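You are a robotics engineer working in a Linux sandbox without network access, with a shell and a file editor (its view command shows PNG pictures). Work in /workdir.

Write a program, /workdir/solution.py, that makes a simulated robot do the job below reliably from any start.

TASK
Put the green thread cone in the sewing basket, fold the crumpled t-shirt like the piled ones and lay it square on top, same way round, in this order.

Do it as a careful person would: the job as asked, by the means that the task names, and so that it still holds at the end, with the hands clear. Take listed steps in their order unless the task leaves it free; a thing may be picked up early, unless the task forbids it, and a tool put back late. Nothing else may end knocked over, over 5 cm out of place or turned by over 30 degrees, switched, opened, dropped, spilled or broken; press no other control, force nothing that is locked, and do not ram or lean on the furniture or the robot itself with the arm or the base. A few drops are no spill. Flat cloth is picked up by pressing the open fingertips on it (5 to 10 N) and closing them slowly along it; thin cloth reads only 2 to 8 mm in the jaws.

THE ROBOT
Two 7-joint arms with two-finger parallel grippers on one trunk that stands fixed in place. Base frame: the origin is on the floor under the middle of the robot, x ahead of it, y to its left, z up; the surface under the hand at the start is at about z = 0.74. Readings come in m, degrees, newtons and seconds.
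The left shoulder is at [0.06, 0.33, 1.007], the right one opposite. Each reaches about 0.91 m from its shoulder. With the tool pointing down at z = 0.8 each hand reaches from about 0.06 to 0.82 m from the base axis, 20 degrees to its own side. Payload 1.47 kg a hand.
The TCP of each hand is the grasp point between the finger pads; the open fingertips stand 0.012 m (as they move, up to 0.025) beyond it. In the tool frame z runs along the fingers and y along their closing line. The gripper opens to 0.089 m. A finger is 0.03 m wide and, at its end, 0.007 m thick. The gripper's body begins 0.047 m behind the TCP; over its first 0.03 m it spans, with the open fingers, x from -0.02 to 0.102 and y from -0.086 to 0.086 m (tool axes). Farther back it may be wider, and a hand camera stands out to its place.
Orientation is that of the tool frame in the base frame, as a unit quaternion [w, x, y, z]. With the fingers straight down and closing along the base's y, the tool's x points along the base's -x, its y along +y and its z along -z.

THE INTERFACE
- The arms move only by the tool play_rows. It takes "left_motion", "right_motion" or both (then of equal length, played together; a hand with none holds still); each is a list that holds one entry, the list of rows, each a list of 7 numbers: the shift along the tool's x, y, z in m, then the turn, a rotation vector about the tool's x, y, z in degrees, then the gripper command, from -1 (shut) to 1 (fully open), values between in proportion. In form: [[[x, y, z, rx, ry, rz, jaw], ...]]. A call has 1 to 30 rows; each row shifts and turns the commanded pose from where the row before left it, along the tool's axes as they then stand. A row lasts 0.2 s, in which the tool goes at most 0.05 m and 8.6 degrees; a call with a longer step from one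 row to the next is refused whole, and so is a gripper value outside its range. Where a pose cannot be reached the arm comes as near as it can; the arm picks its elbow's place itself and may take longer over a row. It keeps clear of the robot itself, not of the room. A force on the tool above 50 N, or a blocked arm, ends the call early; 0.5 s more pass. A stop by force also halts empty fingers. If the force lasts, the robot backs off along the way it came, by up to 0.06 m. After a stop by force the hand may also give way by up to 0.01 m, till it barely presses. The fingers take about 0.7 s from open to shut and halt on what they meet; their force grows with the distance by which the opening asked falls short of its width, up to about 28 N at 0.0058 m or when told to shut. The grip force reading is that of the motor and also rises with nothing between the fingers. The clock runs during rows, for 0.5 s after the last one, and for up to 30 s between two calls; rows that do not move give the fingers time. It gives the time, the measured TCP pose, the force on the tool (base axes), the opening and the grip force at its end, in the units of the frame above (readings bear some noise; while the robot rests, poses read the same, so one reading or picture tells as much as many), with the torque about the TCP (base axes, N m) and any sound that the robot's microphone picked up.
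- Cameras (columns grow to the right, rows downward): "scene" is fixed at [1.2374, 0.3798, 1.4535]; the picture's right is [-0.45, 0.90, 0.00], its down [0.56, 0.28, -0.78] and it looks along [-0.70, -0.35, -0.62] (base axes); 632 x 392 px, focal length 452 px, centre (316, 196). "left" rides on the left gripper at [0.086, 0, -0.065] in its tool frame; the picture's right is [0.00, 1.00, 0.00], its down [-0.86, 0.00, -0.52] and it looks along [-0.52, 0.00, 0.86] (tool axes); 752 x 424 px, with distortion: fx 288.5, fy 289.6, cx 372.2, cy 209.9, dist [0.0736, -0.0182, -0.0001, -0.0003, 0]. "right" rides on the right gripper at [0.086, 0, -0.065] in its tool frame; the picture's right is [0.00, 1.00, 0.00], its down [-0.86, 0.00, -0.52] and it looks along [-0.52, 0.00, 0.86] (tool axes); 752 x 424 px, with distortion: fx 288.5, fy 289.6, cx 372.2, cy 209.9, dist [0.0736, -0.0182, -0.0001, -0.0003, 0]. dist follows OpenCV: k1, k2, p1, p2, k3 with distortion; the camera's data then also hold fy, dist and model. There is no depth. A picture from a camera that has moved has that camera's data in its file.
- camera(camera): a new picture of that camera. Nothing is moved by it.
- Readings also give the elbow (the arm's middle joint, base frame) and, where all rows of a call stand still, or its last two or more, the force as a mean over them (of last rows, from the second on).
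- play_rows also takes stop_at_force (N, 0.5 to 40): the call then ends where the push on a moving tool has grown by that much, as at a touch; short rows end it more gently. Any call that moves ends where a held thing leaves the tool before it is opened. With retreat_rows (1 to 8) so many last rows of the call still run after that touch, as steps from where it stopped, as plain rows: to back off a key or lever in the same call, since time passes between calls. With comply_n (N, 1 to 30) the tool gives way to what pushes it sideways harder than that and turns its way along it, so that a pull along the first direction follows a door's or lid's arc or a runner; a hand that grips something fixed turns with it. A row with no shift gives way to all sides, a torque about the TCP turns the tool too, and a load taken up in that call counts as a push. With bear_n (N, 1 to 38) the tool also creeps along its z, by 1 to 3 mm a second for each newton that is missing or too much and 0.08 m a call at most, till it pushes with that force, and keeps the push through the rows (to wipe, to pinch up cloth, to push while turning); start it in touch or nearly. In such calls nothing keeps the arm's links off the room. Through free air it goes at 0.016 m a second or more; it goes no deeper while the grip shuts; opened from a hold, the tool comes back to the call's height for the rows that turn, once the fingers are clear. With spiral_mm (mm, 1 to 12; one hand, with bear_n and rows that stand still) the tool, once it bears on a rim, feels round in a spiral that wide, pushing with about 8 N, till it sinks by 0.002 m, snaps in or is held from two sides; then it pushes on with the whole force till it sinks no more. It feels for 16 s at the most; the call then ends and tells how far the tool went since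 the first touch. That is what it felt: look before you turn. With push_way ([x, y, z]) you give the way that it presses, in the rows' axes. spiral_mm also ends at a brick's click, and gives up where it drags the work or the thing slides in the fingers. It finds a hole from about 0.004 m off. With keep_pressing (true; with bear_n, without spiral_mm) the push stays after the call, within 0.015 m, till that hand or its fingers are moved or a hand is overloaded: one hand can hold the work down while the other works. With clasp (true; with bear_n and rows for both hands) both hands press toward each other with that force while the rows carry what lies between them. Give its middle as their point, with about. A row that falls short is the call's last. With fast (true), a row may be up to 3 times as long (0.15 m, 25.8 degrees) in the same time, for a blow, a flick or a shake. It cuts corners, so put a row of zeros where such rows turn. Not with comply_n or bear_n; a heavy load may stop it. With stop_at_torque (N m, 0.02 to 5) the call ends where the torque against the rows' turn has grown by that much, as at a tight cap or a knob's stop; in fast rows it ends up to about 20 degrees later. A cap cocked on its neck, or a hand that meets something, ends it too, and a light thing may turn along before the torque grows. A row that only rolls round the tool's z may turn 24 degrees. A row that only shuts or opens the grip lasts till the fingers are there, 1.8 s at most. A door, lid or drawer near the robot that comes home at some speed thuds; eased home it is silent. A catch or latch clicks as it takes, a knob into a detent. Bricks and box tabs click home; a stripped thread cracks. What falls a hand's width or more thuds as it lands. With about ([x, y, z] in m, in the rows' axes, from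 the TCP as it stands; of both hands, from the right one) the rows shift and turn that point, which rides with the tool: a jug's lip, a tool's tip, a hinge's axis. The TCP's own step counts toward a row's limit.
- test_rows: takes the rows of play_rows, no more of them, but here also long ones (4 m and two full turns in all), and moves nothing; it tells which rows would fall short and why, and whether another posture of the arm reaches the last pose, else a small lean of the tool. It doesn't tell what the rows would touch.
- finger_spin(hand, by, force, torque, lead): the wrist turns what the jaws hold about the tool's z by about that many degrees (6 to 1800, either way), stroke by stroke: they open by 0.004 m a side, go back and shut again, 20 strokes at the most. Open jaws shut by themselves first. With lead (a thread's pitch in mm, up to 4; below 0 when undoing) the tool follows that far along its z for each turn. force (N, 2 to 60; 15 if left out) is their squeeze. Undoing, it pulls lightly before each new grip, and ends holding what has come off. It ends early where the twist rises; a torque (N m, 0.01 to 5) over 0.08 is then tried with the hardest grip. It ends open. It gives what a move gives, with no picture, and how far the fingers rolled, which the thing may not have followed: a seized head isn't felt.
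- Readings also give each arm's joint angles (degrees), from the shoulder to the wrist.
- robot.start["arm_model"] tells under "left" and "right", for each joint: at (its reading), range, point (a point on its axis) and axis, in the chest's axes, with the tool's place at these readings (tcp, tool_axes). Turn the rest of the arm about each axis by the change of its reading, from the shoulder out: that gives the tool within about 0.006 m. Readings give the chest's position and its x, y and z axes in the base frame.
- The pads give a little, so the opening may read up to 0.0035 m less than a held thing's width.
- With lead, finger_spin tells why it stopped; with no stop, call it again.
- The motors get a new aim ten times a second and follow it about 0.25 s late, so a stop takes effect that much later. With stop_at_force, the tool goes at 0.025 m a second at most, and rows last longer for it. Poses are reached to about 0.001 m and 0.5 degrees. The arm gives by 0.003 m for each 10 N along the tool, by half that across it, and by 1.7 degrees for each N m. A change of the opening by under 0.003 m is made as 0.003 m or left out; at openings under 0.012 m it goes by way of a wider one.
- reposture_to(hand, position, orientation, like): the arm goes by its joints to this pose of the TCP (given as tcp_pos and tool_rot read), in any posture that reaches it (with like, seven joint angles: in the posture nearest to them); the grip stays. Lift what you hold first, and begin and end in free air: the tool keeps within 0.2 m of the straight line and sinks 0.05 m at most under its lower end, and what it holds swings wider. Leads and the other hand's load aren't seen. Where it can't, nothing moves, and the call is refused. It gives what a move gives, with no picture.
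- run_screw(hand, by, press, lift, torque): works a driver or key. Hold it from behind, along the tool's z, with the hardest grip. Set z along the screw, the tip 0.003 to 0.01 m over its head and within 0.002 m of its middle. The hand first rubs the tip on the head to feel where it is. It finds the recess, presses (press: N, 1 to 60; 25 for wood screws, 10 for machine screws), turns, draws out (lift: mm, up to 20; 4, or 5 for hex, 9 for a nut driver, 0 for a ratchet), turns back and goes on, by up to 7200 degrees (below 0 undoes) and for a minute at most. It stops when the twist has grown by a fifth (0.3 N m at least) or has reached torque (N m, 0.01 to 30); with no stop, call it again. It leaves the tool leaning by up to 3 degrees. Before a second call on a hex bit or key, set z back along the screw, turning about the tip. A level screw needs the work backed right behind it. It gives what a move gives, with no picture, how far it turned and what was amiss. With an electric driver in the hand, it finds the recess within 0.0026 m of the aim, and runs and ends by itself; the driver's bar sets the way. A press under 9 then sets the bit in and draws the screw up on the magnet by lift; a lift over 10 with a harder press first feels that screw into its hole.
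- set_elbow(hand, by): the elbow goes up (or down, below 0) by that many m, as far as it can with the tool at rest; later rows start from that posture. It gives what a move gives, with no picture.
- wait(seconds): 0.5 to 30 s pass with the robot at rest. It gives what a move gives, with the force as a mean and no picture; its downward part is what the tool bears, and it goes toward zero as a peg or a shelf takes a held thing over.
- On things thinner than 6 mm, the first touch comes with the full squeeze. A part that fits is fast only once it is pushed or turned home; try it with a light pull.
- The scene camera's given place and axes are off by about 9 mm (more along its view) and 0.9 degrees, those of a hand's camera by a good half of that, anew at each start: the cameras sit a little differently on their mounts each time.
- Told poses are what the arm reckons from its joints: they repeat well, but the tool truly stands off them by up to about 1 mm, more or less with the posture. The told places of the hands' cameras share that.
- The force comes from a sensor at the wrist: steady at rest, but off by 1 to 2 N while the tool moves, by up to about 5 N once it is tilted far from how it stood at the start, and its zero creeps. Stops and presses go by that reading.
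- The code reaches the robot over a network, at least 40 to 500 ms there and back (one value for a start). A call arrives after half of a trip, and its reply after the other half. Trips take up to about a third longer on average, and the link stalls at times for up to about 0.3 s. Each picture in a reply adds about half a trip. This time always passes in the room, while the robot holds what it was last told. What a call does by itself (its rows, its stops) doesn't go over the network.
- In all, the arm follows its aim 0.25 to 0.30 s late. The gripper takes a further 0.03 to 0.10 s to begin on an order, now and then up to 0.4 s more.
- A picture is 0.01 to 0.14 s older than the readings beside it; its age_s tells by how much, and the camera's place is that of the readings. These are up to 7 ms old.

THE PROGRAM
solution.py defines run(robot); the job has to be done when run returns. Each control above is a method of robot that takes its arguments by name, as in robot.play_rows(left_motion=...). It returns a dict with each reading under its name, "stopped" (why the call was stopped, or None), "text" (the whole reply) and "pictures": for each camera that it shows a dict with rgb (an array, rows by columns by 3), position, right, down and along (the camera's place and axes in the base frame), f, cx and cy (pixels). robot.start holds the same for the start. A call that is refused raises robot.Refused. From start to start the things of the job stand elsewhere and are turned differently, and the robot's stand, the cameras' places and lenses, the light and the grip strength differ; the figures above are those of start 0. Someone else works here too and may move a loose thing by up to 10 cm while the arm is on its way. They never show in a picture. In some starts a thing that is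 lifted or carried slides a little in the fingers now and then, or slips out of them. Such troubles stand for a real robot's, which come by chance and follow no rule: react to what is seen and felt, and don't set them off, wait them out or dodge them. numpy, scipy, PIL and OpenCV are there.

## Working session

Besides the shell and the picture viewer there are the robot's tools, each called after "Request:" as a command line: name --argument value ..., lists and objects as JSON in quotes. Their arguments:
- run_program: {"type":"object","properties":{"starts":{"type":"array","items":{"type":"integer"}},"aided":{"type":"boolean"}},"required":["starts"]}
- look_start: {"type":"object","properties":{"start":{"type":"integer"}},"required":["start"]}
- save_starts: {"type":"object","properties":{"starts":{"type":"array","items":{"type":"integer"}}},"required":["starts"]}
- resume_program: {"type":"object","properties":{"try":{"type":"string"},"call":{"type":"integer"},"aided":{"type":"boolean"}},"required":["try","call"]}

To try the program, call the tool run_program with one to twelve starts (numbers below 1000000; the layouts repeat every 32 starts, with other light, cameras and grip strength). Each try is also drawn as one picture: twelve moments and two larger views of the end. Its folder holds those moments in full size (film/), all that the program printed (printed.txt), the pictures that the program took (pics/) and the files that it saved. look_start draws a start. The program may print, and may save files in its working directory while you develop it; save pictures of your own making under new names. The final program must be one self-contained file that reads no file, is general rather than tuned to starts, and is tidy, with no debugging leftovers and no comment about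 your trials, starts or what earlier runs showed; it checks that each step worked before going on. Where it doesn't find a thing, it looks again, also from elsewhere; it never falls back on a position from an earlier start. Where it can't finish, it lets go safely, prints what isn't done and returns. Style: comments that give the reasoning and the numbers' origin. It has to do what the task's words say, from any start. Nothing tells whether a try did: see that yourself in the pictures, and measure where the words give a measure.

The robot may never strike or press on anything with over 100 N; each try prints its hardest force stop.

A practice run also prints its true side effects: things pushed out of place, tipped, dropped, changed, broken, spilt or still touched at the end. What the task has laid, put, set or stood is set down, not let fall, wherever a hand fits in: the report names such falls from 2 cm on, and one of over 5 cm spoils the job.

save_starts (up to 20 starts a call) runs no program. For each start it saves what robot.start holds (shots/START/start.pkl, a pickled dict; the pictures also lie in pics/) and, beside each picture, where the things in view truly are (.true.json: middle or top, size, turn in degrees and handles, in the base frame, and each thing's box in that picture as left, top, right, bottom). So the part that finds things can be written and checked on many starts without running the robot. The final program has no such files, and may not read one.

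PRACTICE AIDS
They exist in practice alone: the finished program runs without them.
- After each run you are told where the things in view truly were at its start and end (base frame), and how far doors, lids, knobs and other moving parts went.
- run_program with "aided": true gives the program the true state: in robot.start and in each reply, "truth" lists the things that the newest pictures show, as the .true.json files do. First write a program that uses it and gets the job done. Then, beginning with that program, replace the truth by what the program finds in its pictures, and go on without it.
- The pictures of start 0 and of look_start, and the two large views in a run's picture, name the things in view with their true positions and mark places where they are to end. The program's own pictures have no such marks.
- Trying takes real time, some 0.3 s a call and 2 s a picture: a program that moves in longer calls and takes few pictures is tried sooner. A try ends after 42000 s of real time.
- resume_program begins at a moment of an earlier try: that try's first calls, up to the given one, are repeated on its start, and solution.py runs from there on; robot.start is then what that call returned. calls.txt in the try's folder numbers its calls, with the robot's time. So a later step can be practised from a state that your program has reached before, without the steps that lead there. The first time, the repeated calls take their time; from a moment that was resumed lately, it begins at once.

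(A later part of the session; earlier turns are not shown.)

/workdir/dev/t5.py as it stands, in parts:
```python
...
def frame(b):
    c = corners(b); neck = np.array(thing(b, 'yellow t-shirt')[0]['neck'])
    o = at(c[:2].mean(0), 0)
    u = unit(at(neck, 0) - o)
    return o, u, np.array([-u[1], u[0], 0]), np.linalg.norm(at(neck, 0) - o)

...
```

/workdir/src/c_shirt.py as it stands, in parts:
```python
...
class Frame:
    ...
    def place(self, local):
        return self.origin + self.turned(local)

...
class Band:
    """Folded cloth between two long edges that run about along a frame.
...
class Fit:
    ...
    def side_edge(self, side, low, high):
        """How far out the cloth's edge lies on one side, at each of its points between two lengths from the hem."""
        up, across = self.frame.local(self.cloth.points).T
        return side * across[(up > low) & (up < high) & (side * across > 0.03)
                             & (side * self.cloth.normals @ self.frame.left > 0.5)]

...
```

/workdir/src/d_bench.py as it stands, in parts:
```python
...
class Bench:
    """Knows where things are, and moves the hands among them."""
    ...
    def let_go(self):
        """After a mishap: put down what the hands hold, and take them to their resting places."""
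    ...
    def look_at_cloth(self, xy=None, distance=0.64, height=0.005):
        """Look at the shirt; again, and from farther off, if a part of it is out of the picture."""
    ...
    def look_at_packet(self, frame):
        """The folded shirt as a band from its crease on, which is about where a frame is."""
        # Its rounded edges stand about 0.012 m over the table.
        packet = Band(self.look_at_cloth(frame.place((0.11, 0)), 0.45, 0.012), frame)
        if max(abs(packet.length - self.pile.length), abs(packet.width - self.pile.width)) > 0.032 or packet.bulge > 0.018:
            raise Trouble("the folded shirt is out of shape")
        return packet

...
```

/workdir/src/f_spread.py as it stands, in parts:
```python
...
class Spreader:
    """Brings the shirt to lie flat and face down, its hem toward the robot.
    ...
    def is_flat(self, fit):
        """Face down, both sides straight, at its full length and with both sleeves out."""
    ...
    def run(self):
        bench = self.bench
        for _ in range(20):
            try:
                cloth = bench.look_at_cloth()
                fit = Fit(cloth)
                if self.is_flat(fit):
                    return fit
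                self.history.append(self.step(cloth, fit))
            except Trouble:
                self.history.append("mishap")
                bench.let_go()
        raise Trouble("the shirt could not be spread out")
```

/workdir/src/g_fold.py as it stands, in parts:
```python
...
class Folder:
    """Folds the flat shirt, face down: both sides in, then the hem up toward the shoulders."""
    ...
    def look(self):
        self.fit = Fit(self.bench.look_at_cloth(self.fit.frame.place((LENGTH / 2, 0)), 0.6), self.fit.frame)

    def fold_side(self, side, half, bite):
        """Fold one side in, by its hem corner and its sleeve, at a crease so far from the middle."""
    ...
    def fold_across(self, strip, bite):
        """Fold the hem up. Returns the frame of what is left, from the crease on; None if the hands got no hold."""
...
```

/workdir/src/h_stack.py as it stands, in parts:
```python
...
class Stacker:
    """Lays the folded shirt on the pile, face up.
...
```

```bash
cd /workdir; cut -c1-260 runs/019_start3/log.txt; ls runs/019_start3; cat dev/mp.py
```

```text
1 wait run:1828 t=303.0 r=1
resumed 012_start3:172
3 play go_alone:773 t=304.6 r=1 l[0.419 0.381 1.066] F[0. 0. 0.] w0.0887 j[-12 -22   4 122   1  80  15] r[ 0.432 -0.033  1.279] F[ 0.4 -0.8 -0.3] w0.0887 j[ 29  -8  14  82 -11  86  42]
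4 came run:1402 right [([[0.63, -0.109, 0.742], [0.632, 0.147, 0.743], [0.363, 0.244, 0.758], [0.359, -0.223, 0.766]], [0.427, 0.007, 0.746], 0.69)]
   FIT score 0.77 hem 1 sleeves 1 area 0.102 angle 180 face_up None [0.633 0.013]
   PAIR [94, 106] (6, [([0.0, 0.0, 210.0], [0.0, 0.0, 210.0]), ([0.0, -0.0, 159.0], [0.0, -0.0, 159.0])])
6 play pinch:886 t=309.7 r=18 l[0.343 0.242 0.788] F[ 0.   0.  -0.1] w0.0395 j[ -5 -12  25 164  10  28  40] r[ 0.352 -0.222  0.786] F[ 0.2 -0.9  0.4] w0.0405 j[ 21  -8  -1 161   0  26  41]
7 play press:878 t=311.2 r=23 l[0.344 0.242 0.769] F[ 0.  -0.3  3.3] w0.0400 j[ -7  -7  26 164   8  22  41] r[ 0.353 -0.221  0.768] F[-1.2 -0.1  6.5] w0.0408 j[ 21  -3  -1 161   1  22  40]
8 play pinch:893 t=312.6 r=28 l[0.345 0.242 0.769] F[ 0.  -1.6  5. ] w0.0027 j[ -6  -7  26 164   8  23  41] r[ 0.354 -0.221  0.769] F[0.6 1.8 6.7] w0.0032 j[ 21  -4  -1 161   0  22  40]
   TAKE sleeves False [array([ 0.347, -0.235]), array([0.338, 0.253])]
9 play lift:1322 t=314.1 r=34 l[0.344 0.224 0.896] F[ 0.  -0.2 -0.3] w0.0027 j[ -2 -30  22 155  13  54  39] r[ 0.351 -0.204  0.894] F[-0.1 -0.3  0. ] w0.0032 j[ 24 -24  -1 153   0  51  44]
10 play lay:1342 t=317.4 r=66 l[0.351 0.225 1.122] F[ 0.  -0.2 -0.2] w0.0027 j[ -6 -34  15 121  11  92  37] r[ 0.351 -0.204  1.119] F[-0.1 -0.6  0.5] w0.0032 j[ 22 -31  -1 121   2  89  43]
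11 play lay:1344 t=319.5 r=36 l[0.351 0.247 1.121] F[-0.1 -2.4 -0.3] w0.0027 j[ -6 -34  13 122  10  92  34] r[ 0.35  -0.224  1.119] F[0.3 1.9 0.4] w0.0032 j[ 23 -32  -4 122   1  90  42] 
   !! stopped in row 5 (right hand): the force on the tool changed by as much as was asked; the commanded pose now lies on the row's line, as far along as the tool got
12 play lay:1349 t=324.0 r=90 l[0.694 0.24  0.782] F[-0.1 -1.3  0. ] w0.0027 j[-2 46 12 83 -7 52 40] r[ 0.695 -0.222  0.782] F[-0.1  0.9  0.5] w0.0032 j[14 46 -7 81 10 53 25]
13 play release:910 t=326.1 r=17 l[0.694 0.243 0.891] F[0.  0.3 0.1] w0.0295 j[-2 38 13 78 -5 65 39] r[ 0.695 -0.223  0.892] F[ 0.1 -0.7  0.6] w0.0305 j[14 38 -8 76  8 66 26]
15 play go_alone:773 t=329.9 r=3 l[0.419 0.38  1.064] F[-0.1  0.1  0. ] w0.0887 j[-17 -23   7 123   3  80  14] r[ 0.432 -0.032  1.279] F[ 0.  -0.9 -1.1] w0.0887 j[ 34  -8  10  82 -12  85  43]
16 came run:1402 right [([[0.398, -0.131, 0.748], [0.391, 0.148, 0.75], [0.716, 0.247, 0.748], [0.705, -0.232, 0.751]], [0.775, 0.005, 0.742], 0.88)]
   FIT score 0.98 hem 1 sleeves 1 area 0.130 angle 1 face_up False [0.394 0.006]
   PAIR [182, 96] (26, [([-10.0, -0.0, 181.0], [13.0, 10.0, 181.0]), ([10.0, 0.0, 181.0], [9.0, 25.0, 181.0])])
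   PAIR [4, 86] None
18 play pinch:886 t=336.1 r=4 l[0.697 0.249 0.788] F[-0.2  0.1 -0.1] w0.0400 j[ -1  56  13  62 -10  73  12] r[0.416 0.152 0.787] F[ 0.  -0.4  0.3] w0.0400 j[ 47  35  10 102 -22  40  70]
19 play press:878 t=338.4 r=21 l[0.697 0.249 0.768] F[ 0.1 -0.1  2. ] w0.0400 j[ -1  57  13  63 -10  71  12] r[0.416 0.153 0.768] F[ 0.  -1.   2.9] w0.0400 j[ 47  37  10 102 -23  38  71]
20 play pinch:893 t=340.1 r=26 l[0.697 0.232 0.769] F[-0.3  1.1  3.9] w0.0027 j[  1  58  13  61 -10  72  14] r[0.416 0.135 0.769] F[-0.4  0.4  2.9] w0.0032 j[ 46  34  10 106 -23  36  70]
21 play fold:1455 t=345.0 r=73 l[ 0.662 -0.036  0.784] F[-0.2  0.3 -0.2] w0.0027 j[ 32  61   8  55 -25  66  48] r[0.418 0.032 0.775] F[ 0.  -0.5  1. ] w0.0032 j[  5  25  36 140  -1  -3  35]
22 play fold:1458 t=346.9 r=30 l[ 0.661 -0.056  0.784] F[-0.1  0.2 -0.1] w0.0200 j[ 33  60   8  58 -26  61  50] r[0.419 0.012 0.776] F[ 0.6 -0.7  1.1] w0.0200 j[ -2  24  40 142  -1  -4  33]
23 play release:910 t=349.2 r=22 l[ 0.649 -0.064  0.894] F[0.  0.1 0.4] w0.0300 j[ 34  49   8  59 -24  67  49] r[ 0.411 -0.01   0.88 ] F[-0.1 -0.8  0. ] w0.0300 j[-61  13 100 145   6  14  30]
25 play go_alone:773 t=353.7 r=4 l[0.42  0.379 1.064] F[-0.1  0.2 -0.1] w0.0885 j[  3 -23  -9 123  -3  80  20] r[ 0.488 -0.026  1.239] F[ 0.1 -0.7 -0.8] w0.0887 j[-86   5 131  83 -18  79  44]
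26 repo untwist:289 t=357.2 r=3 r[ 0.49  -0.027  1.24 ] F[ 0.4 -0.7 -0.3] w0.0887 j[ 31  -3   9  83 -12  78  40]
27 came run:1505 right [([[0.396, -0.14, 0.747], [0.395, 0.014, 0.767], [0.683, -0.039, 0.771], [0.703, -0.229, 0.75]], [0.779, 0.006, 0.742], 0.66)]
   FIT score 0.57 hem 0 sleeves 1 area 0.097 angle -0 face_up False [0.394 0.004]
   EDGE 1 87 [0.056 0.066 0.092 0.098 0.1  ]
   PAIR [6, 84] (145, [([35.0, -20.0, 150.0], [34.0, -45.0, 150.0]), ([39.0, -11.0, 165.0], [38.0, -36.0, 165.0])])
   PAIR [185, 95] (26, [([10.0, -0.0, 180.0], [10.0, -25.0, 180.0]), ([-10.0, 0.0, 180.0], [15.0, -8.0, 180.0])])
29 play pinch:886 t=363.7 r=4 l[ 0.416 -0.149  0.788] F[0.1 0.2 0. ] w0.0405 j[ 37  36  21 102 -31  42  76] r[ 0.7   -0.233  0.789] F[-0.2 -0.9  1.2] w0.0395 j[12 56 -8 60  8 74  5]
30 play press:878 t=366.0 r=25 l[ 0.416 -0.148  0.768] F[-0.1 -0.1  0.6] w0.0400 j[ 38  38  20 102 -32  40  77] r[ 0.7   -0.234  0.769] F[-0.3 -1.2  2.7] w0.0395 j[12 58 -7 60  8 72  5]
31 play pinch:893 t=367.8 r=30 l[ 0.416 -0.131  0.769] F[-0.1 -0.6  1.9] w0.0035 j[ 36  36  20 106 -32  38  76] r[ 0.7   -0.216  0.769] F[-0.3 -2.   4.3] w0.0035 j[13 59 -7 59  8 72  6]
32 play fold:1455 t=373.0 r=118 l[ 0.418 -0.014  0.777] F[0.  0.1 0.1] w0.0035 j[ -3  25  39 142 -16  -4  46] r[0.664 0.057 0.784] F[-0.4 -1.1 -0.2] w0.0035 j[ 44  60 -12  58  -6  57  42]
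33 play fold:1458 t=375.1 r=40 l[0.417 0.005 0.777] F[ 0.1  0.  -0.1] w0.0195 j[ -9  24  43 144 -17  -4  44] r[0.664 0.076 0.785] F[-0.2 -1.   0.2] w0.0205 j[ 45  62 -12  56  -6  57  43]
34 play release:910 t=377.4 r=31 l[0.409 0.027 0.881] F[-0.1  0.1 -0.1] w0.0295 j[-66  21 100 147 -16  15  45] r[0.651 0.083 0.892] F[ 0.6 -0.6  0. ] w0.0295 j[ 46  51 -13  58  -7  63  42]
36 play go_alone:773 t=380.7 r=3 l[0.42  0.38  1.064] F[-0.2  0.1 -0.2] w0.0887 j[-118   42  131  121  -30   89   47] r[ 0.518 -0.016  1.246] F[ 0.  -1.1  0. ] w0.0887 j[ 52   9 -15  66  -9  87  37]
37 repo untwist:289 t=385.7 r=4 l[0.42  0.38  1.065] F[ 0.   0.  -0.2] w0.0887 j[ -8 -22   0 123   0  80  17]
38 came run:1505 right [([[0.395, 0.004, 0.763], [0.396, 0.039, 0.768], [0.679, -0.029, 0.765], [0.683, 0.067, 0.765]], [0.782, 0.009, 0.742], 0.46)]
   FIT score 0.18 hem 0 sleeves 0 area 0.067 angle 2 face_up False [ 0.385 -0.026]
   EDGE -1 86 [0.033 0.037 0.053 0.058 0.059]
   TROUBLE a side fold did not come out straight run experiment run
004_run.pkl
016_run.pkl
027_run.pkl
038_run.pkl
calls.txt
film
film.png
log.txt
pics
printed.txt
solution.py
# usage: mp.py cols scale pkls... : maps (x up, y left) around the work centre, with true corners
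import sys,pickle,glob,re,os
exec(''.join(open(f).read() for f in sorted(glob.glob('src/[a-d]_*.py'))))
cols=int(sys.argv[1]); sc=float(sys.argv[2]); ims=[]
z=float(os.environ.get('Z',0.746)); H=int(os.environ.get('H',130)); W=int(os.environ.get('W',140))
for f in sys.argv[3:]:
    p=pickle.load(open(f,'rb')); st=p[3]
    hand='right' if dist(p[0]['position'],st['at']['right'][:3])<dist(p[0]['position'],st['at']['left'][:3]) else 'left'
    v=View(p[0],st['fix'][hand]); t=[t for t in p[1] or [] if t['name']=='yellow t-shirt']
    cen=np.array(st['centre'])
    if os.environ.get('C')=='shirt' and t: cen=np.array(t[0]['centre'][:2])
    if os.environ.get('C')=='pile': cen=st['pile']['centre']
    cell=CELL/sc
    r,c=np.mgrid[:int(2*H*sc),:int(2*W*sc)]
    pts=np.stack([cen[0]+H*CELL-r*cell,cen[1]+W*CELL-c*cell,np.full(r.shape,z)],-1)
    m=cv2.remap(np.ascontiguousarray(p[0]['rgb']),v.pixels(pts).astype(np.float32),None,cv2.INTER_CUBIC)[:,:,::-1].copy()
    px=lambda q:(int((cen[1]+W*CELL-q[1])/cell),int((cen[0]+H*CELL-q[0])/cell))
    if t:
        for j,q in enumerate(t[0]['own_corners']): cv2.circle(m,px(q),3,(0,0,255) if j<2 else (255,0,0),-1)
    for k in range(-8,9):
        x=round(cen[0]*20+k)/20; y=round(cen[1]*20+k)/20
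        cv2.putText(m,'-%.2f'%x,(0,px((x,0))[1]+3),0,0.3,(0,0,0),1); k%2 or cv2.putText(m,'|%.2f'%y,(px((0,y))[0]-1,m.shape[0]-3),0,0.3,(0,0,0),1)
    cv2.putText(m,f.replace('runs/','')[:-4],(40,12),0,0.42,(0,0,0),1,cv2.LINE_AA); ims.append(m)
while len(ims)%cols: ims.append(ims[0]*0)
cv2.imwrite('dev/v.png',np.vstack([np.hstack(ims[i:i+cols]) for i in range(0,len(ims),cols)]))
```

```bash
cd /workdir; python3 dev/mp.py 2 1.4 runs/019_start3/0*_run.pkl
```

```text
(no output)
```

View /workdir/dev/v.png

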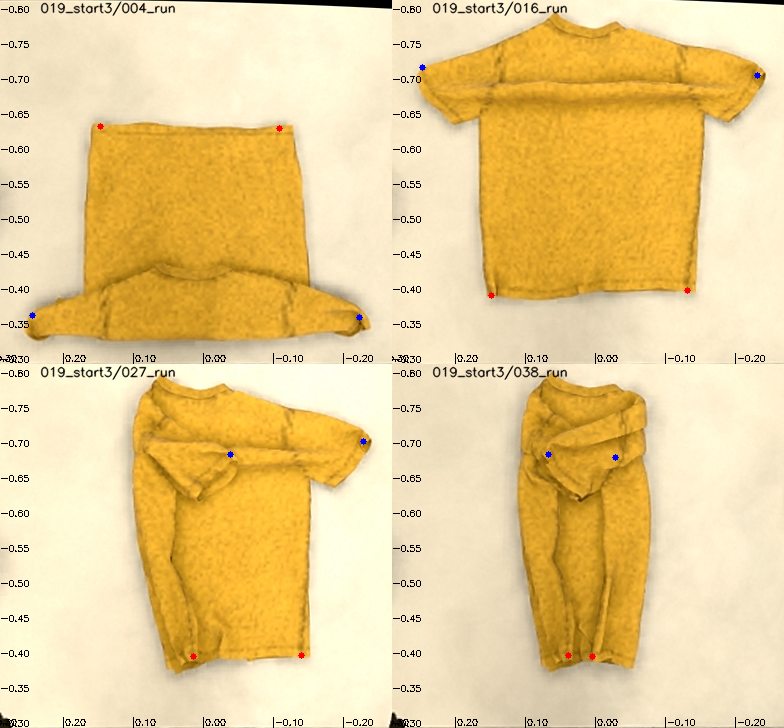

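```bash
cd /workdir; cat dev/src_012/g_fold.py; cat dev/seq.py | head -30; ls runs/019_start3/film
```

```text
# --------------------------------------------------------- folding and piling

SIDE_GRIP, SIDE_BITE, END_LEAN, SWEEP, SCOOP, BITE, PUT_LEAN = "across", 0.022, 25, 0.02, 45, 0.03, 60


class Folder:
    def __init__(self, bench, fit):
        self.bench, self.arms, self.fit = bench, bench.arms, fit

    def arcs(self, hand, start, goal, crease, inward, height, along=False, pull=0.0):
        """Paths, with their costs, that pinch the cloth at start and carry it over a crease to the goal."""
        bench, gap, options = self.bench, 0.04, []
        before, after = (crease - start) @ inward, (goal - crease) @ inward
        aside = (goal - start) - ((goal - start) @ inward) * inward
        for cost, grip in bench.grips(hand, start, perp(inward) if along else inward, gap, slack=30):
            # The inner finger stays where it presses and the outer one sweeps the edge up to it.
            closing = axes(grip)[:2, 1]
            opened = grip if along else changed(grip, xy=grip[XY] - closing * np.sign(closing @ inward) * (gap / 2 - 0.002))
            shut = changed(grip, gap=0.0)
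            drawn = changed(shut, xy=grip[XY] - pull * inward, z=grip[Z] + 0.004)
            for lean in ({END_LEAN, 0} if bench.clear(opened) else ()):
                path = [drawn]
                for k in np.linspace(0, 1, 7)[1:]:
                    # The radius grows to the full length of the flap on the way up, which draws out any pleat.
                    share = min(1.0, 2 * k)
                    radius = before + (after - before) * share
                    path.append(changed(shut, xy=drawn[XY] + share * aside + inward * (before - radius * np.cos(np.pi * k)),
                                        z=grip[Z] + 0.85 * radius * np.sin(np.pi * k) + height * k,
                                        lean=grip[LEAN] - lean * k * inward))
                path += [changed(path[-1], gap=0.02), changed(path[-1], xy=path[-1][XY] + SWEEP * inward, gap=0.02)]
                if any(far_out(hand, s[XY], s[Z]) for s in path):
                    continue
                try:
                    path = [within_reach(hand, s) for s in path]
                except Trouble:
                    continue
                if max(yaw_strain(hand, s) for s in path) < 135 and all(bench.clear(s) for s in path):
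                    options.append((cost + END_LEAN - lean, [opened, shut] + path))
        return sorted(options, key=lambda option: option[0])

    def fold(self, plans):
        """Make a fold with both hands, by the cheapest of the plans."""
        bench, arms = self.bench, self.arms
        plans = [plan for plan in map(bench.best_pair, plans) if plan]
        if not plans:
            raise Trouble("an edge of the shirt is out of reach")
        paths = min(plans, key=lambda plan: plan[0])[1]
        bench.pinch({h: path[0] for h, path in paths.items()}, {h: path[1] for h, path in paths.items()})
        arms.move(step=0.022, **{h: path[2:-2] for h, path in paths.items()})
        arms.picture("scene")
        if not all(arms.holds(hand) for hand in HANDS):
            raise Trouble("the shirt slipped out of a hand")
        if SWEEP:
            arms.move(step=0.01, **{h: [path[-2], path[-2], path[-1]] for h, path in paths.items()})
        bench.release(*HANDS)

    def fold_side(self, side):
        fit, half = self.fit, self.bench.pile.width / 2
        local = fit.frame.local(fit.cloth.points)
        # The hem may be curled, so lengths count from the collar.
        frame = Frame(fit.frame.place((local[abs(local[:, 1]) < 0.09, 0].max() - LENGTH, 0)), fit.frame.angle)
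        inward, crease = -side * frame.left, frame.place((0, side * half))
        hem, tip = fit.hem_corner(side), fit.sleeve_tip(side)
        if hem is None or tip is None:
            raise Trouble("a side of the shirt is in disorder")
        along = SIDE_GRIP == "along"
        bite = 0.008 if along else SIDE_BITE
        up, across = frame.local(hem.xy)[0] + 0.018, HEM[1] - bite
        corner = (frame.place((up, side * across)), frame.place((up, side * (2 * half - across))), crease, inward, 0.011, along)
        sleeve = (tip.xy + 0.024 * tip.inward, frame.place((SLEEVE[0] - 0.003, side * (2 * half - SLEEVE[1] + 0.028))),
                  crease, inward, 0.018)
        self.fold([{hand: self.arcs(hand, *sleeve), OTHER[hand]: self.arcs(OTHER[hand], *corner)} for hand in HANDS])
        self.fit = Fit(self.bench.look_at_cloth(frame.place((0.21, 0)), 0.55), fit.frame)

    def strip(self, cloth, frame):
        """The frame along the middle of the cloth between its two long edges, from its near end; its length and width."""
        local, facing = frame.local(cloth.points), cloth.normals @ frame.left
        low, high = local[:, 0].min(), local[:, 0].max()
        inner = (local[:, 0] > low + 0.02) & (local[:, 0] < high - 0.04)
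        left, right = (np.polyfit(*local[inner & (side * facing > 0.7)].T, 1) for side in (1, -1))
        slope, offset = (left + right) / 2
        frame = Frame(frame.place((low, offset + slope * low)), frame.angle + np.degrees(np.arctan(slope)))
        local = frame.local(cloth.points)
        end = np.median(local[(cloth.normals @ frame.up < -0.7) & (local[:, 0] < 0.04), 0])
        return (Frame(frame.place((end, 0)), frame.angle), local[:, 0].max() - end,
                np.polyval(left - right, (low + high) / 2))

    def fold_across(self):
        bench = self.bench
        frame, length, width = self.strip(self.fit.cloth, self.fit.frame)
        crease, bite = length - bench.pile.length, 0.026
        # Far out the hands would lie too flat, so the shirt is first drawn nearer, its hem over the table's edge if need be.
        pull = np.clip(max(dist(frame.place((2 * crease, SIDE[h] * 0.06)), SHOULDER[h][:2]) for h in HANDS) - 0.75, 0.0, 0.13)
        self.fold([{h: self.arcs(h, frame.place((bite, SIDE[h] * (width / 2 - 0.028))),
                                 frame.place((2 * crease - bite, SIDE[h] * (width / 2 - 0.03))),
                                 frame.place((crease, 0)), frame.up, 0.024, pull=pull) for h in HANDS}])
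        return Frame(frame.place((crease - pull, 0)), frame.angle)

    def pile_up(self, frame):
        bench, arms = self.bench, self.arms
        bench.see_pile(bench.look("right", bench.pile.centre, 0.45))
        cloth = bench.look_at_cloth(frame.place((0.11, 0)), 0.42, 0.012)
        frame, length, width = self.strip(cloth, frame)
        end, up, pile = frame.origin, frame.up, bench.pile

        def scoop(low_finger, z, way, yaw, lean, gap):
            """The pose that has the tip of the lower finger's pad at a place."""
            s = pose(low_finger, z + 0.001, yaw, lean * way, gap)
            s[XY] += way * gap / 2 * np.cos(np.radians(lean))
            s[Z] += finger_drop(s)
            return s

        yaw = 270.0 + frame.angle
        if SCOOP:
            lean = next(l for l in range(SCOOP, -30, -5) if span("right", scoop(end - 0.02 * up, bench.table, up, yaw, l, 0.06)) > 0.19)
            bench.go(right=changed(scoop(end - 0.02 * up, bench.table + 0.03, up, yaw, lean, 0.06)), left=bench.rest("left"))
            arms.move(step=0.012, right=[scoop(end - 0.02 * up, bench.table, up, yaw, lean, 0.06), scoop(end + 0.005 * up, bench.table, up, yaw, lean, 0.06)]
                      + [scoop(end + (0.005 + k * (BITE - 0.01)) * up, bench.table, up, yaw, lean, 0.06 * (1 - k)) for k in (0.2, 0.4, 0.6, 0.75, 0.9)])
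            arms.move(right=[changed(arms.at["right"], gap=0.0)])
        else:
            grip = within_reach("right", pose(end + BITE * up, bench.table + 0.003, yaw))
            bench.pinch({"right": changed(grip, xy=grip[XY] - 0.025 * up, gap=0.055)}, {"right": grip})
        bench.view("right")
        if not arms.holds("right"):
            raise Trouble("the hand missed the folded shirt")
        s, length, top = arms.at["right"], length - 0.01, bench.pile_top
        near = pile.centre - pile.up * (pile.length / 2 - 0.012)
        turned = 90.0 + heading(pile.up)
        hang = top + length + 0.02
        path = [changed(s, xy=s[XY] + 0.02 * up, z=s[Z] + 0.07), changed(s, xy=s[XY] + 0.1 * up, z=s[Z] + 0.18, lean=(0, 0)),
                changed(s, xy=s[XY] + 0.12 * up, z=hang, lean=(0, 0))]
        arms.move(step=0.03, right=[within_reach("right", p) for p in path])
        arms.picture("scene")
        path = [pose((s[XY] + 0.12 * up + pile.centre) / 2, hang, (yaw + turned) / 2),
                pose(near + pile.up * (length + 0.02), hang, turned, 10 * pile.up)]
        arms.move(step=0.03, right=[within_reach("right", p) for p in path])
        arms.picture("scene")
        for final in range(PUT_LEAN, -46, -15):
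            last = pose(near, top + 0.02, turned, final * pile.up)
            down = [within_reach("right", pose(near + pile.up * (0.5 * length + 0.015), top + 0.5 * length + 0.01, turned, 0.7 * final * pile.up)),
                    pose(near + pile.up * 0.025, last[Z] + 0.012, turned, final * pile.up), last]
            out = changed(last, xy=last[XY] - 0.03 * pile.up, z=last[Z] + 0.012, gap=0.03)
            away = [changed(last, gap=0.03)] * 3 + [out, changed(out, z=out[Z] + 0.03), within_reach("right", changed(out, z=out[Z] + 0.1))]
            if span("right", out) > 0.17 and arms.feasible(right=down + away):
                break
        arms.move(step=0.022, right=down)
        arms.picture("scene")
        arms.move(step=0.02, right=away)
        bench.look("right", pile.centre, 0.42)
        bench.look("right", pile.centre, 0.25)
        arms.picture("scene")

    def run(self):
        for side in (1, -1):
            self.fold_side(side)
        self.pile_up(self.fold_across())


def run(robot):
    bench = Bench(robot)
    try:
        bench.survey()
        ConeJob(bench).run()
        Folder(bench, Spreader(bench).run()).run()
    except Trouble as trouble:
        print("Not done:", trouble)
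    bench.let_go()
# usage: seq.py run starts... [-s scale] [-f first_call] [-m maxcols]: one row per start of the cloth pictures as maps, with the grips that followed
import sys,pickle,glob,re,os
exec(''.join(open(f).read() for f in sorted(glob.glob('src/[a-d]_*.py'))))
a=sys.argv[1:]; opt=dict(s=0.62,f=0,m=9,n='run|shake|change|fold|pile|sprea|tidy|neat|check',w=0)
for k in list(opt):
    if '-'+k in a: i=a.index('-'+k); opt[k]=type(opt[k])(a[i+1]); del a[i:i+2]
rows=[]
for n in a[1:]:
    d=f'runs/{a[0]}_start{n}'; L=open(d+'/log.txt').read().splitlines(); ims=[]
    first=next((i for i,l in enumerate(L) if re.match(r'\s+FIT',l)),0)
    cams=[(i,l) for i,l in enumerate(L) if ' came ' in l and i>=first-1 and 'scene' not in l]
    for k,(i,l) in enumerate(cams):
        c=int(l.split()[0]); f=glob.glob(d+'/%03d_*.pkl'%c)[0]
        if c<opt['f'] or not re.search(opt['n'],f.split('/')[-1]): continue
        nxt=L[i+1:cams[k+1][0]] if k+1<len(cams) else L[i+1:]
        if len(nxt)==1 and k+1<len(cams) and nxt[0].split()[2].split(':')[0]==l.split()[2].split(':')[0] and 'run' in f: continue
        p=pickle.load(open(f,'rb')); st=p[3]; hand=l.split()[3]; m=View(p[0],st['fix'][hand]).map(0.746).copy()
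        t=[t for t in p[1] or [] if t['name']=='yellow t-shirt']
        if t:
            for j,q in enumerate(t[0]['own_corners']): cv2.circle(m,tuple(to_cell(q[:2]).astype(int)),4,(255,0,0) if j<2 else (0,0,255),-1)
        for x in nxt:
            if re.match(r'\d+ play pinch',x):
                for h,v in re.findall(r' ([lr])\[([^\]]*)\]',x): cv2.circle(m,tuple(to_cell(np.array(v.split(),float)[:2]).astype(int)),8,(0,0,0),2)
        cen=st['centre'] if 'pile' not in f else (st['centre']+st['pile']['centre'])/2
        cc=to_cell(cen).astype(int); m=np.pad(m,((200,200),(200,200),(0,0)))[cc[1]+65:cc[1]+325,cc[0]+50:cc[0]+350][::-1,::-1,::-1].copy()
        m=cv2.resize(m,None,fx=opt['s'],fy=opt['s'],interpolation=cv2.INTER_AREA)
        txt=['%s:%d '%(n,c)+' '.join(x.split()[2] for x in nxt if 'FIT' in x)+' '+' '.join(x.split()[1][:4]+x.split()[2][0] for x in nxt if 'TAKE' in x and 'None' not in x)]+[x.strip()[8:36] for x in nxt if 'TROUBLE' in x][:2]
        for j,x in enumerate(txt): cv2.putText(m,x,(2,11+12*j),0,0.38,(0,0,0) if j==0 else (0,0,200),1,cv2.LINE_AA)
        ims.append(m)
    ims=ims if opt['w'] else ims[:opt['m']]
00_0s.png
01_26s.png
02_45s.png
03_72s.png
04_89s.png
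05_118s.png
06_142s.png
07_178s.png
08_215s.png
09_271s.png
10_319s.png
11_386s.png
```

View /workdir/runs/019_start3/film.png

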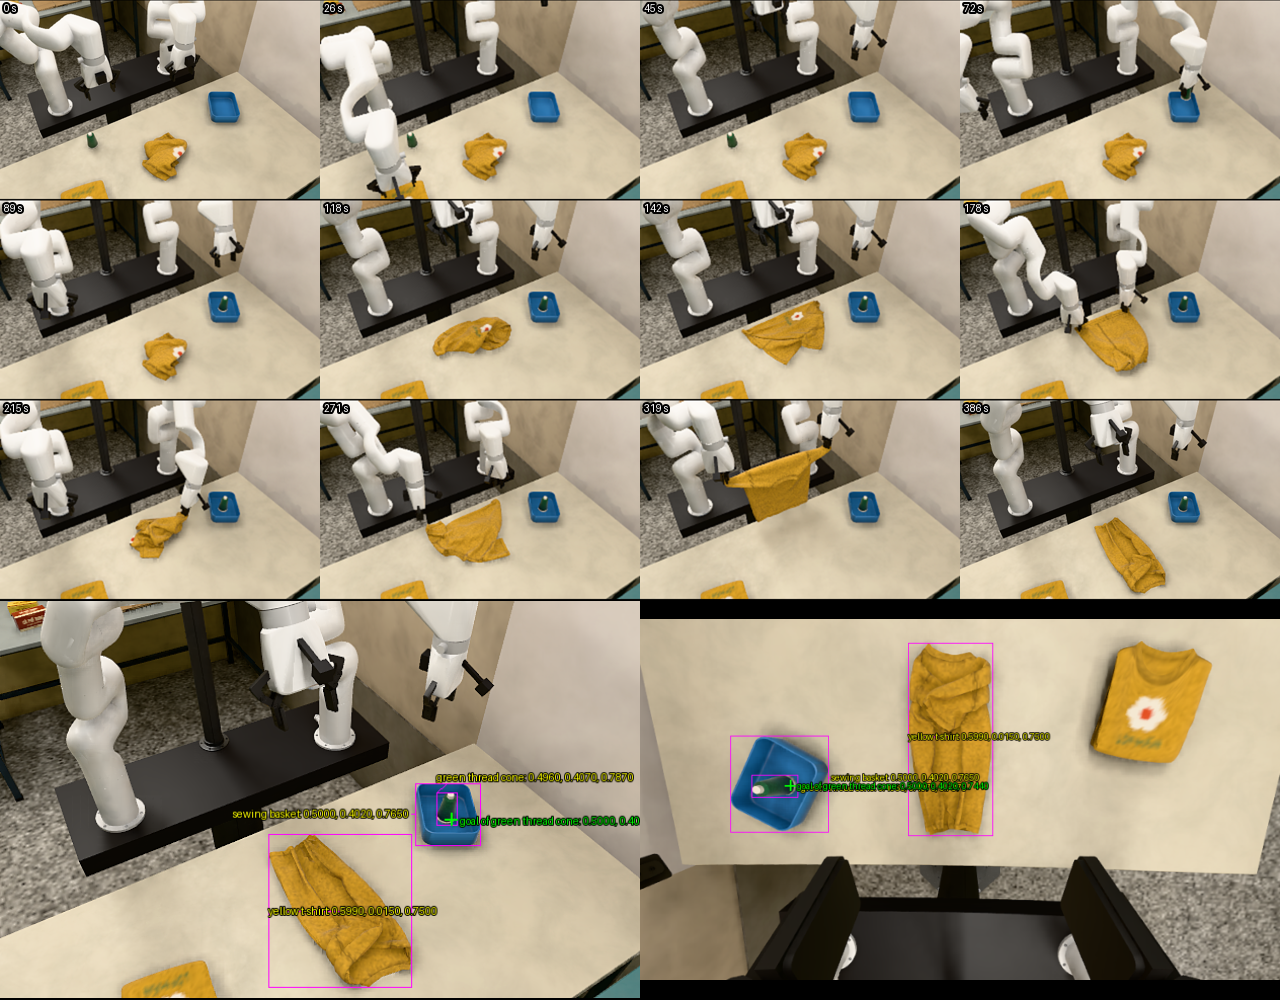

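```bash
cd /workdir; ls runs/012_start*/*fold_side*.pkl; python3 dev/mp.py 4 0.9 $(ls runs/012_start*/*fold_side*.pkl | head -16)
```

```text
runs/012_start1/146_fold_side.pkl
runs/012_start1/158_fold_side.pkl
runs/012_start1/161_fold_side.pkl
runs/012_start21/172_fold_side.pkl
runs/012_start21/175_fold_side.pkl
runs/012_start21/186_fold_side.pkl
runs/012_start21/189_fold_side.pkl
runs/012_start3/198_fold_side.pkl
runs/012_start3/201_fold_side.pkl
runs/012_start3/213_fold_side.pkl
runs/012_start3/216_fold_side.pkl
```

View /workdir/dev/v.png

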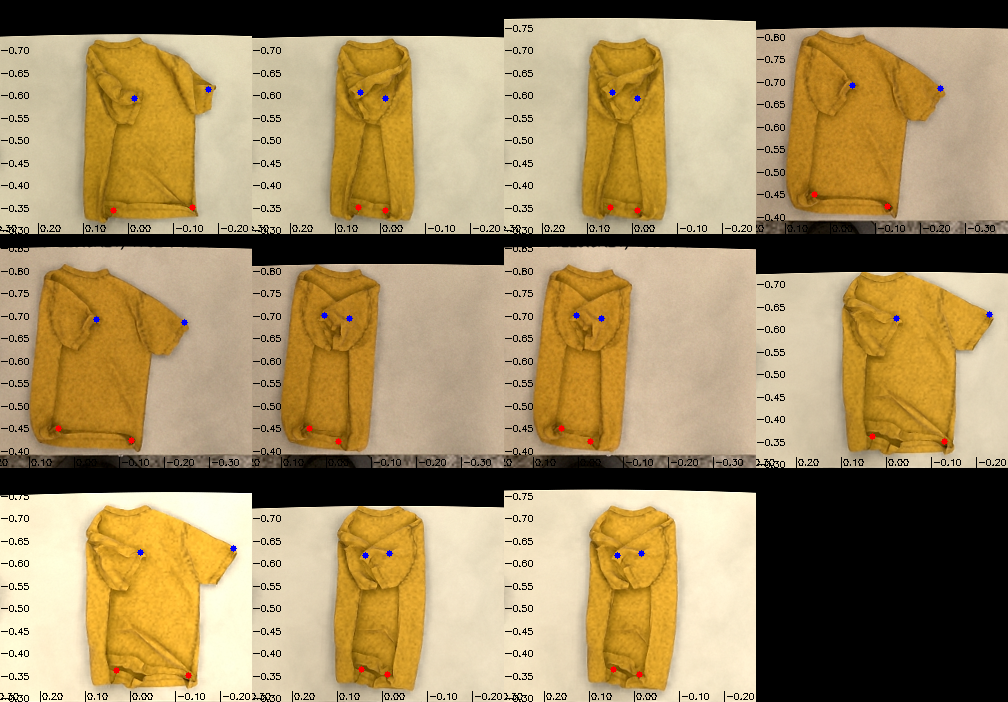

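```bash
cd /workdir; python3 - <<'E'
import re
p='src/f_spread.py'; s=open(p).read()
s=s.replace("""                if self.is_flat(fit):
                    return fit""","""                # Hung from its sleeves it keeps a pleat across the chest; that falls out when it hangs from the hem.
                if self.history[-1:] == ["hem"] and self.is_flat(fit):
                    return fit""")
open(p,'w').write(s)
E
cat > dev/x/x20.py <<'E'
def lenient_run(self):
    bench, half, bite = self.bench, self.half, 0.022
    for side in (1, -1):
        self.fold_side(side, half, bite)
        self.look()
        edge = self.fit.side_edge(side, 0.02, 0.36)
        half = self.half - np.clip(np.median(edge) - 0.004 - self.half, -0.006, 0.006)
    strip = Band(self.fit.cloth, self.fit.frame)
    return bench.look_at_packet(self.fold_across(strip, bite))
Bench.look_at_packet = lambda self, frame: Band(self.look_at_cloth(frame.place((0.11, 0)), 0.45, 0.012), frame)
def experiment(bench, key):
    Stacker(bench).run(lenient_run(Folder(bench, Spreader(bench).run())))
    bench.let_go()
E
python3 dev/xb.py dev/x/x20.py 012_start3:172
```

```text
(no output)
```

Request:
resume_program --try "012_start3" --call 172 --aided true

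```text
start 3: the program ran to its end; ended at 861 s after 250 calls; force stops 0; side effects: none; picture: runs/020_start3/film.png
truly, at the start (base frame, m): green thread cone middle [0.373, -0.266, 0.783], turned 61.0 degrees; tee basket top [0.499, 0.402, 0.744], turned -120.0 degrees; yellow t-shirt middle [0.598, -0.012, 0.764], its own corners (two of the hem, then the upper outer ends) [[0.586, 0.017, 0.741], [0.577, -0.007, 0.741], [0.628, -0.057, 0.741], [0.515, -0.007, 0.747]], the middle of its top edge [0.658, -0.003, 0.75], 23% lying open; sewing basket middle [0.499, 0.402, 0.765], turned -120.0 degrees
truly, at the end (base frame, m): green thread cone middle [0.496, 0.407, 0.787], turned 136.0 degrees; yellow t-shirt middle [0.584, 0.009, 0.744], its own corners (two of the hem, then the upper outer ends) [[0.358, -0.151, 0.747], [0.36, 0.162, 0.752], [0.662, 0.187, 0.741], [0.666, -0.179, 0.741]], the middle of its top edge [0.777, 0.008, 0.742], 93% lying open; folded yellow t-shirt middle [0.671, -0.396, 0.771], turned -100.0 degrees; folded yellow t-shirt middle [0.68, -0.41, 0.75], turned -102.0 degrees; sewing basket middle [0.5, 0.402, 0.765], turned -120.0 degrees
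Not done: the shirt could not be spread out
```

```bash
cd /workdir; grep -n "FIT\|TAKE\|TROUBLE" runs/020_start3/log.txt | cut -c1-160 | head -60; python3 dev/mp.py 4 0.9 $(ls runs/020_start3/0*_run.pkl | head -8)
```

```text
5:   FIT score 0.77 hem 0 sleeves 0 area 0.102 angle 180 face_up None [0.633 0.012]
10:   TAKE corners False [array([ 0.349, -0.236]), array([0.339, 0.253])]
21:   FIT score 1.02 hem 1 sleeves 1 area 0.133 angle 1 face_up False [0.435 0.017]
26:   TAKE hem True [array([0.438, 0.164]), array([ 0.44 , -0.128])]
35:   FIT score 1.02 hem 1 sleeves 1 area 0.136 angle 1 face_up False [0.344 0.003]
40:   TAKE sleeves True [array([0.69, 0.19]), array([ 0.703, -0.185])]
49:   FIT score 1.11 hem 1 sleeves 1 area 0.137 angle -3 face_up False [0.354 0.023]
54:   TAKE hem True [array([0.357, 0.171]), array([ 0.352, -0.134])]
63:   FIT score 1.03 hem 1 sleeves 1 area 0.138 angle -1 face_up False [0.347 0.007]
68:   TAKE sleeves True [array([0.705, 0.188]), array([ 0.603, -0.197])]
77:   FIT score 0.91 hem 1 sleeves 1 area 0.119 angle 8 face_up None [ 0.394 -0.029]
82:   TAKE hem True [array([0.372, 0.117]), array([ 0.419, -0.177])]
92:   FIT score 1.00 hem 1 sleeves 1 area 0.136 angle 2 face_up False [0.346 0.004]
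97:   TAKE sleeves True [array([0.696, 0.198]), array([ 0.705, -0.184])]
106:   FIT score 1.11 hem 1 sleeves 1 area 0.140 angle 1 face_up False [0.356 0.015]
111:   TAKE hem True [array([0.36 , 0.169]), array([ 0.352, -0.136])]
121:   FIT score 1.04 hem 1 sleeves 1 area 0.140 angle 1 face_up False [0.35  0.002]
126:   TAKE sleeves True [array([0.7  , 0.196]), array([ 0.698, -0.194])]
135:   FIT score 1.12 hem 1 sleeves 1 area 0.139 angle 0 face_up False [0.359 0.018]
140:   TAKE hem True [array([0.362, 0.173]), array([ 0.358, -0.134])]
150:   FIT score 1.03 hem 1 sleeves 1 area 0.139 angle 1 face_up False [ 0.348 -0.003]
155:   TAKE hem True [array([0.348, 0.146]), array([ 0.344, -0.144])]
164:   FIT score 0.99 hem 1 sleeves 1 area 0.139 angle -0 face_up False [ 0.344 -0.   ]
169:   TAKE sleeves True [array([0.697, 0.192]), array([ 0.702, -0.198])]
178:   FIT score 1.13 hem 1 sleeves 1 area 0.139 angle -3 face_up False [0.36  0.013]
183:   TAKE hem True [array([0.368, 0.164]), array([ 0.354, -0.144])]
192:   FIT score 1.04 hem 1 sleeves 1 area 0.141 angle 1 face_up False [0.346 0.001]
197:   TAKE hem True [array([0.343, 0.153]), array([ 0.342, -0.15 ])]
207:   FIT score 1.01 hem 1 sleeves 1 area 0.140 angle 1 face_up False [0.348 0.003]
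212:   TAKE hem True [array([0.345, 0.151]), array([ 0.342, -0.146])]
221:   FIT score 1.01 hem 1 sleeves 1 area 0.140 angle 2 face_up False [0.347 0.004]
226:   TAKE sleeves True [array([0.693, 0.209]), array([ 0.711, -0.181])]
235:   FIT score 1.09 hem 1 sleeves 1 area 0.140 angle -0 face_up False [0.359 0.011]
240:   TAKE hem True [array([0.36 , 0.164]), array([ 0.358, -0.145])]
249:   FIT score 1.04 hem 1 sleeves 1 area 0.140 angle 2 face_up False [ 0.348 -0.   ]
254:   TAKE hem True [array([0.344, 0.149]), array([ 0.346, -0.151])]
264:   FIT score 1.02 hem 1 sleeves 1 area 0.140 angle 1 face_up False [0.347 0.001]
269:   TAKE hem True [array([0.345, 0.153]), array([ 0.342, -0.15 ])]
279:   FIT score 1.01 hem 1 sleeves 1 area 0.141 angle 1 face_up False [0.347 0.001]
284:   TAKE sleeves True [array([0.694, 0.205]), array([ 0.706, -0.187])]
291:   TROUBLE the shirt could not be spread out run experiment run
```

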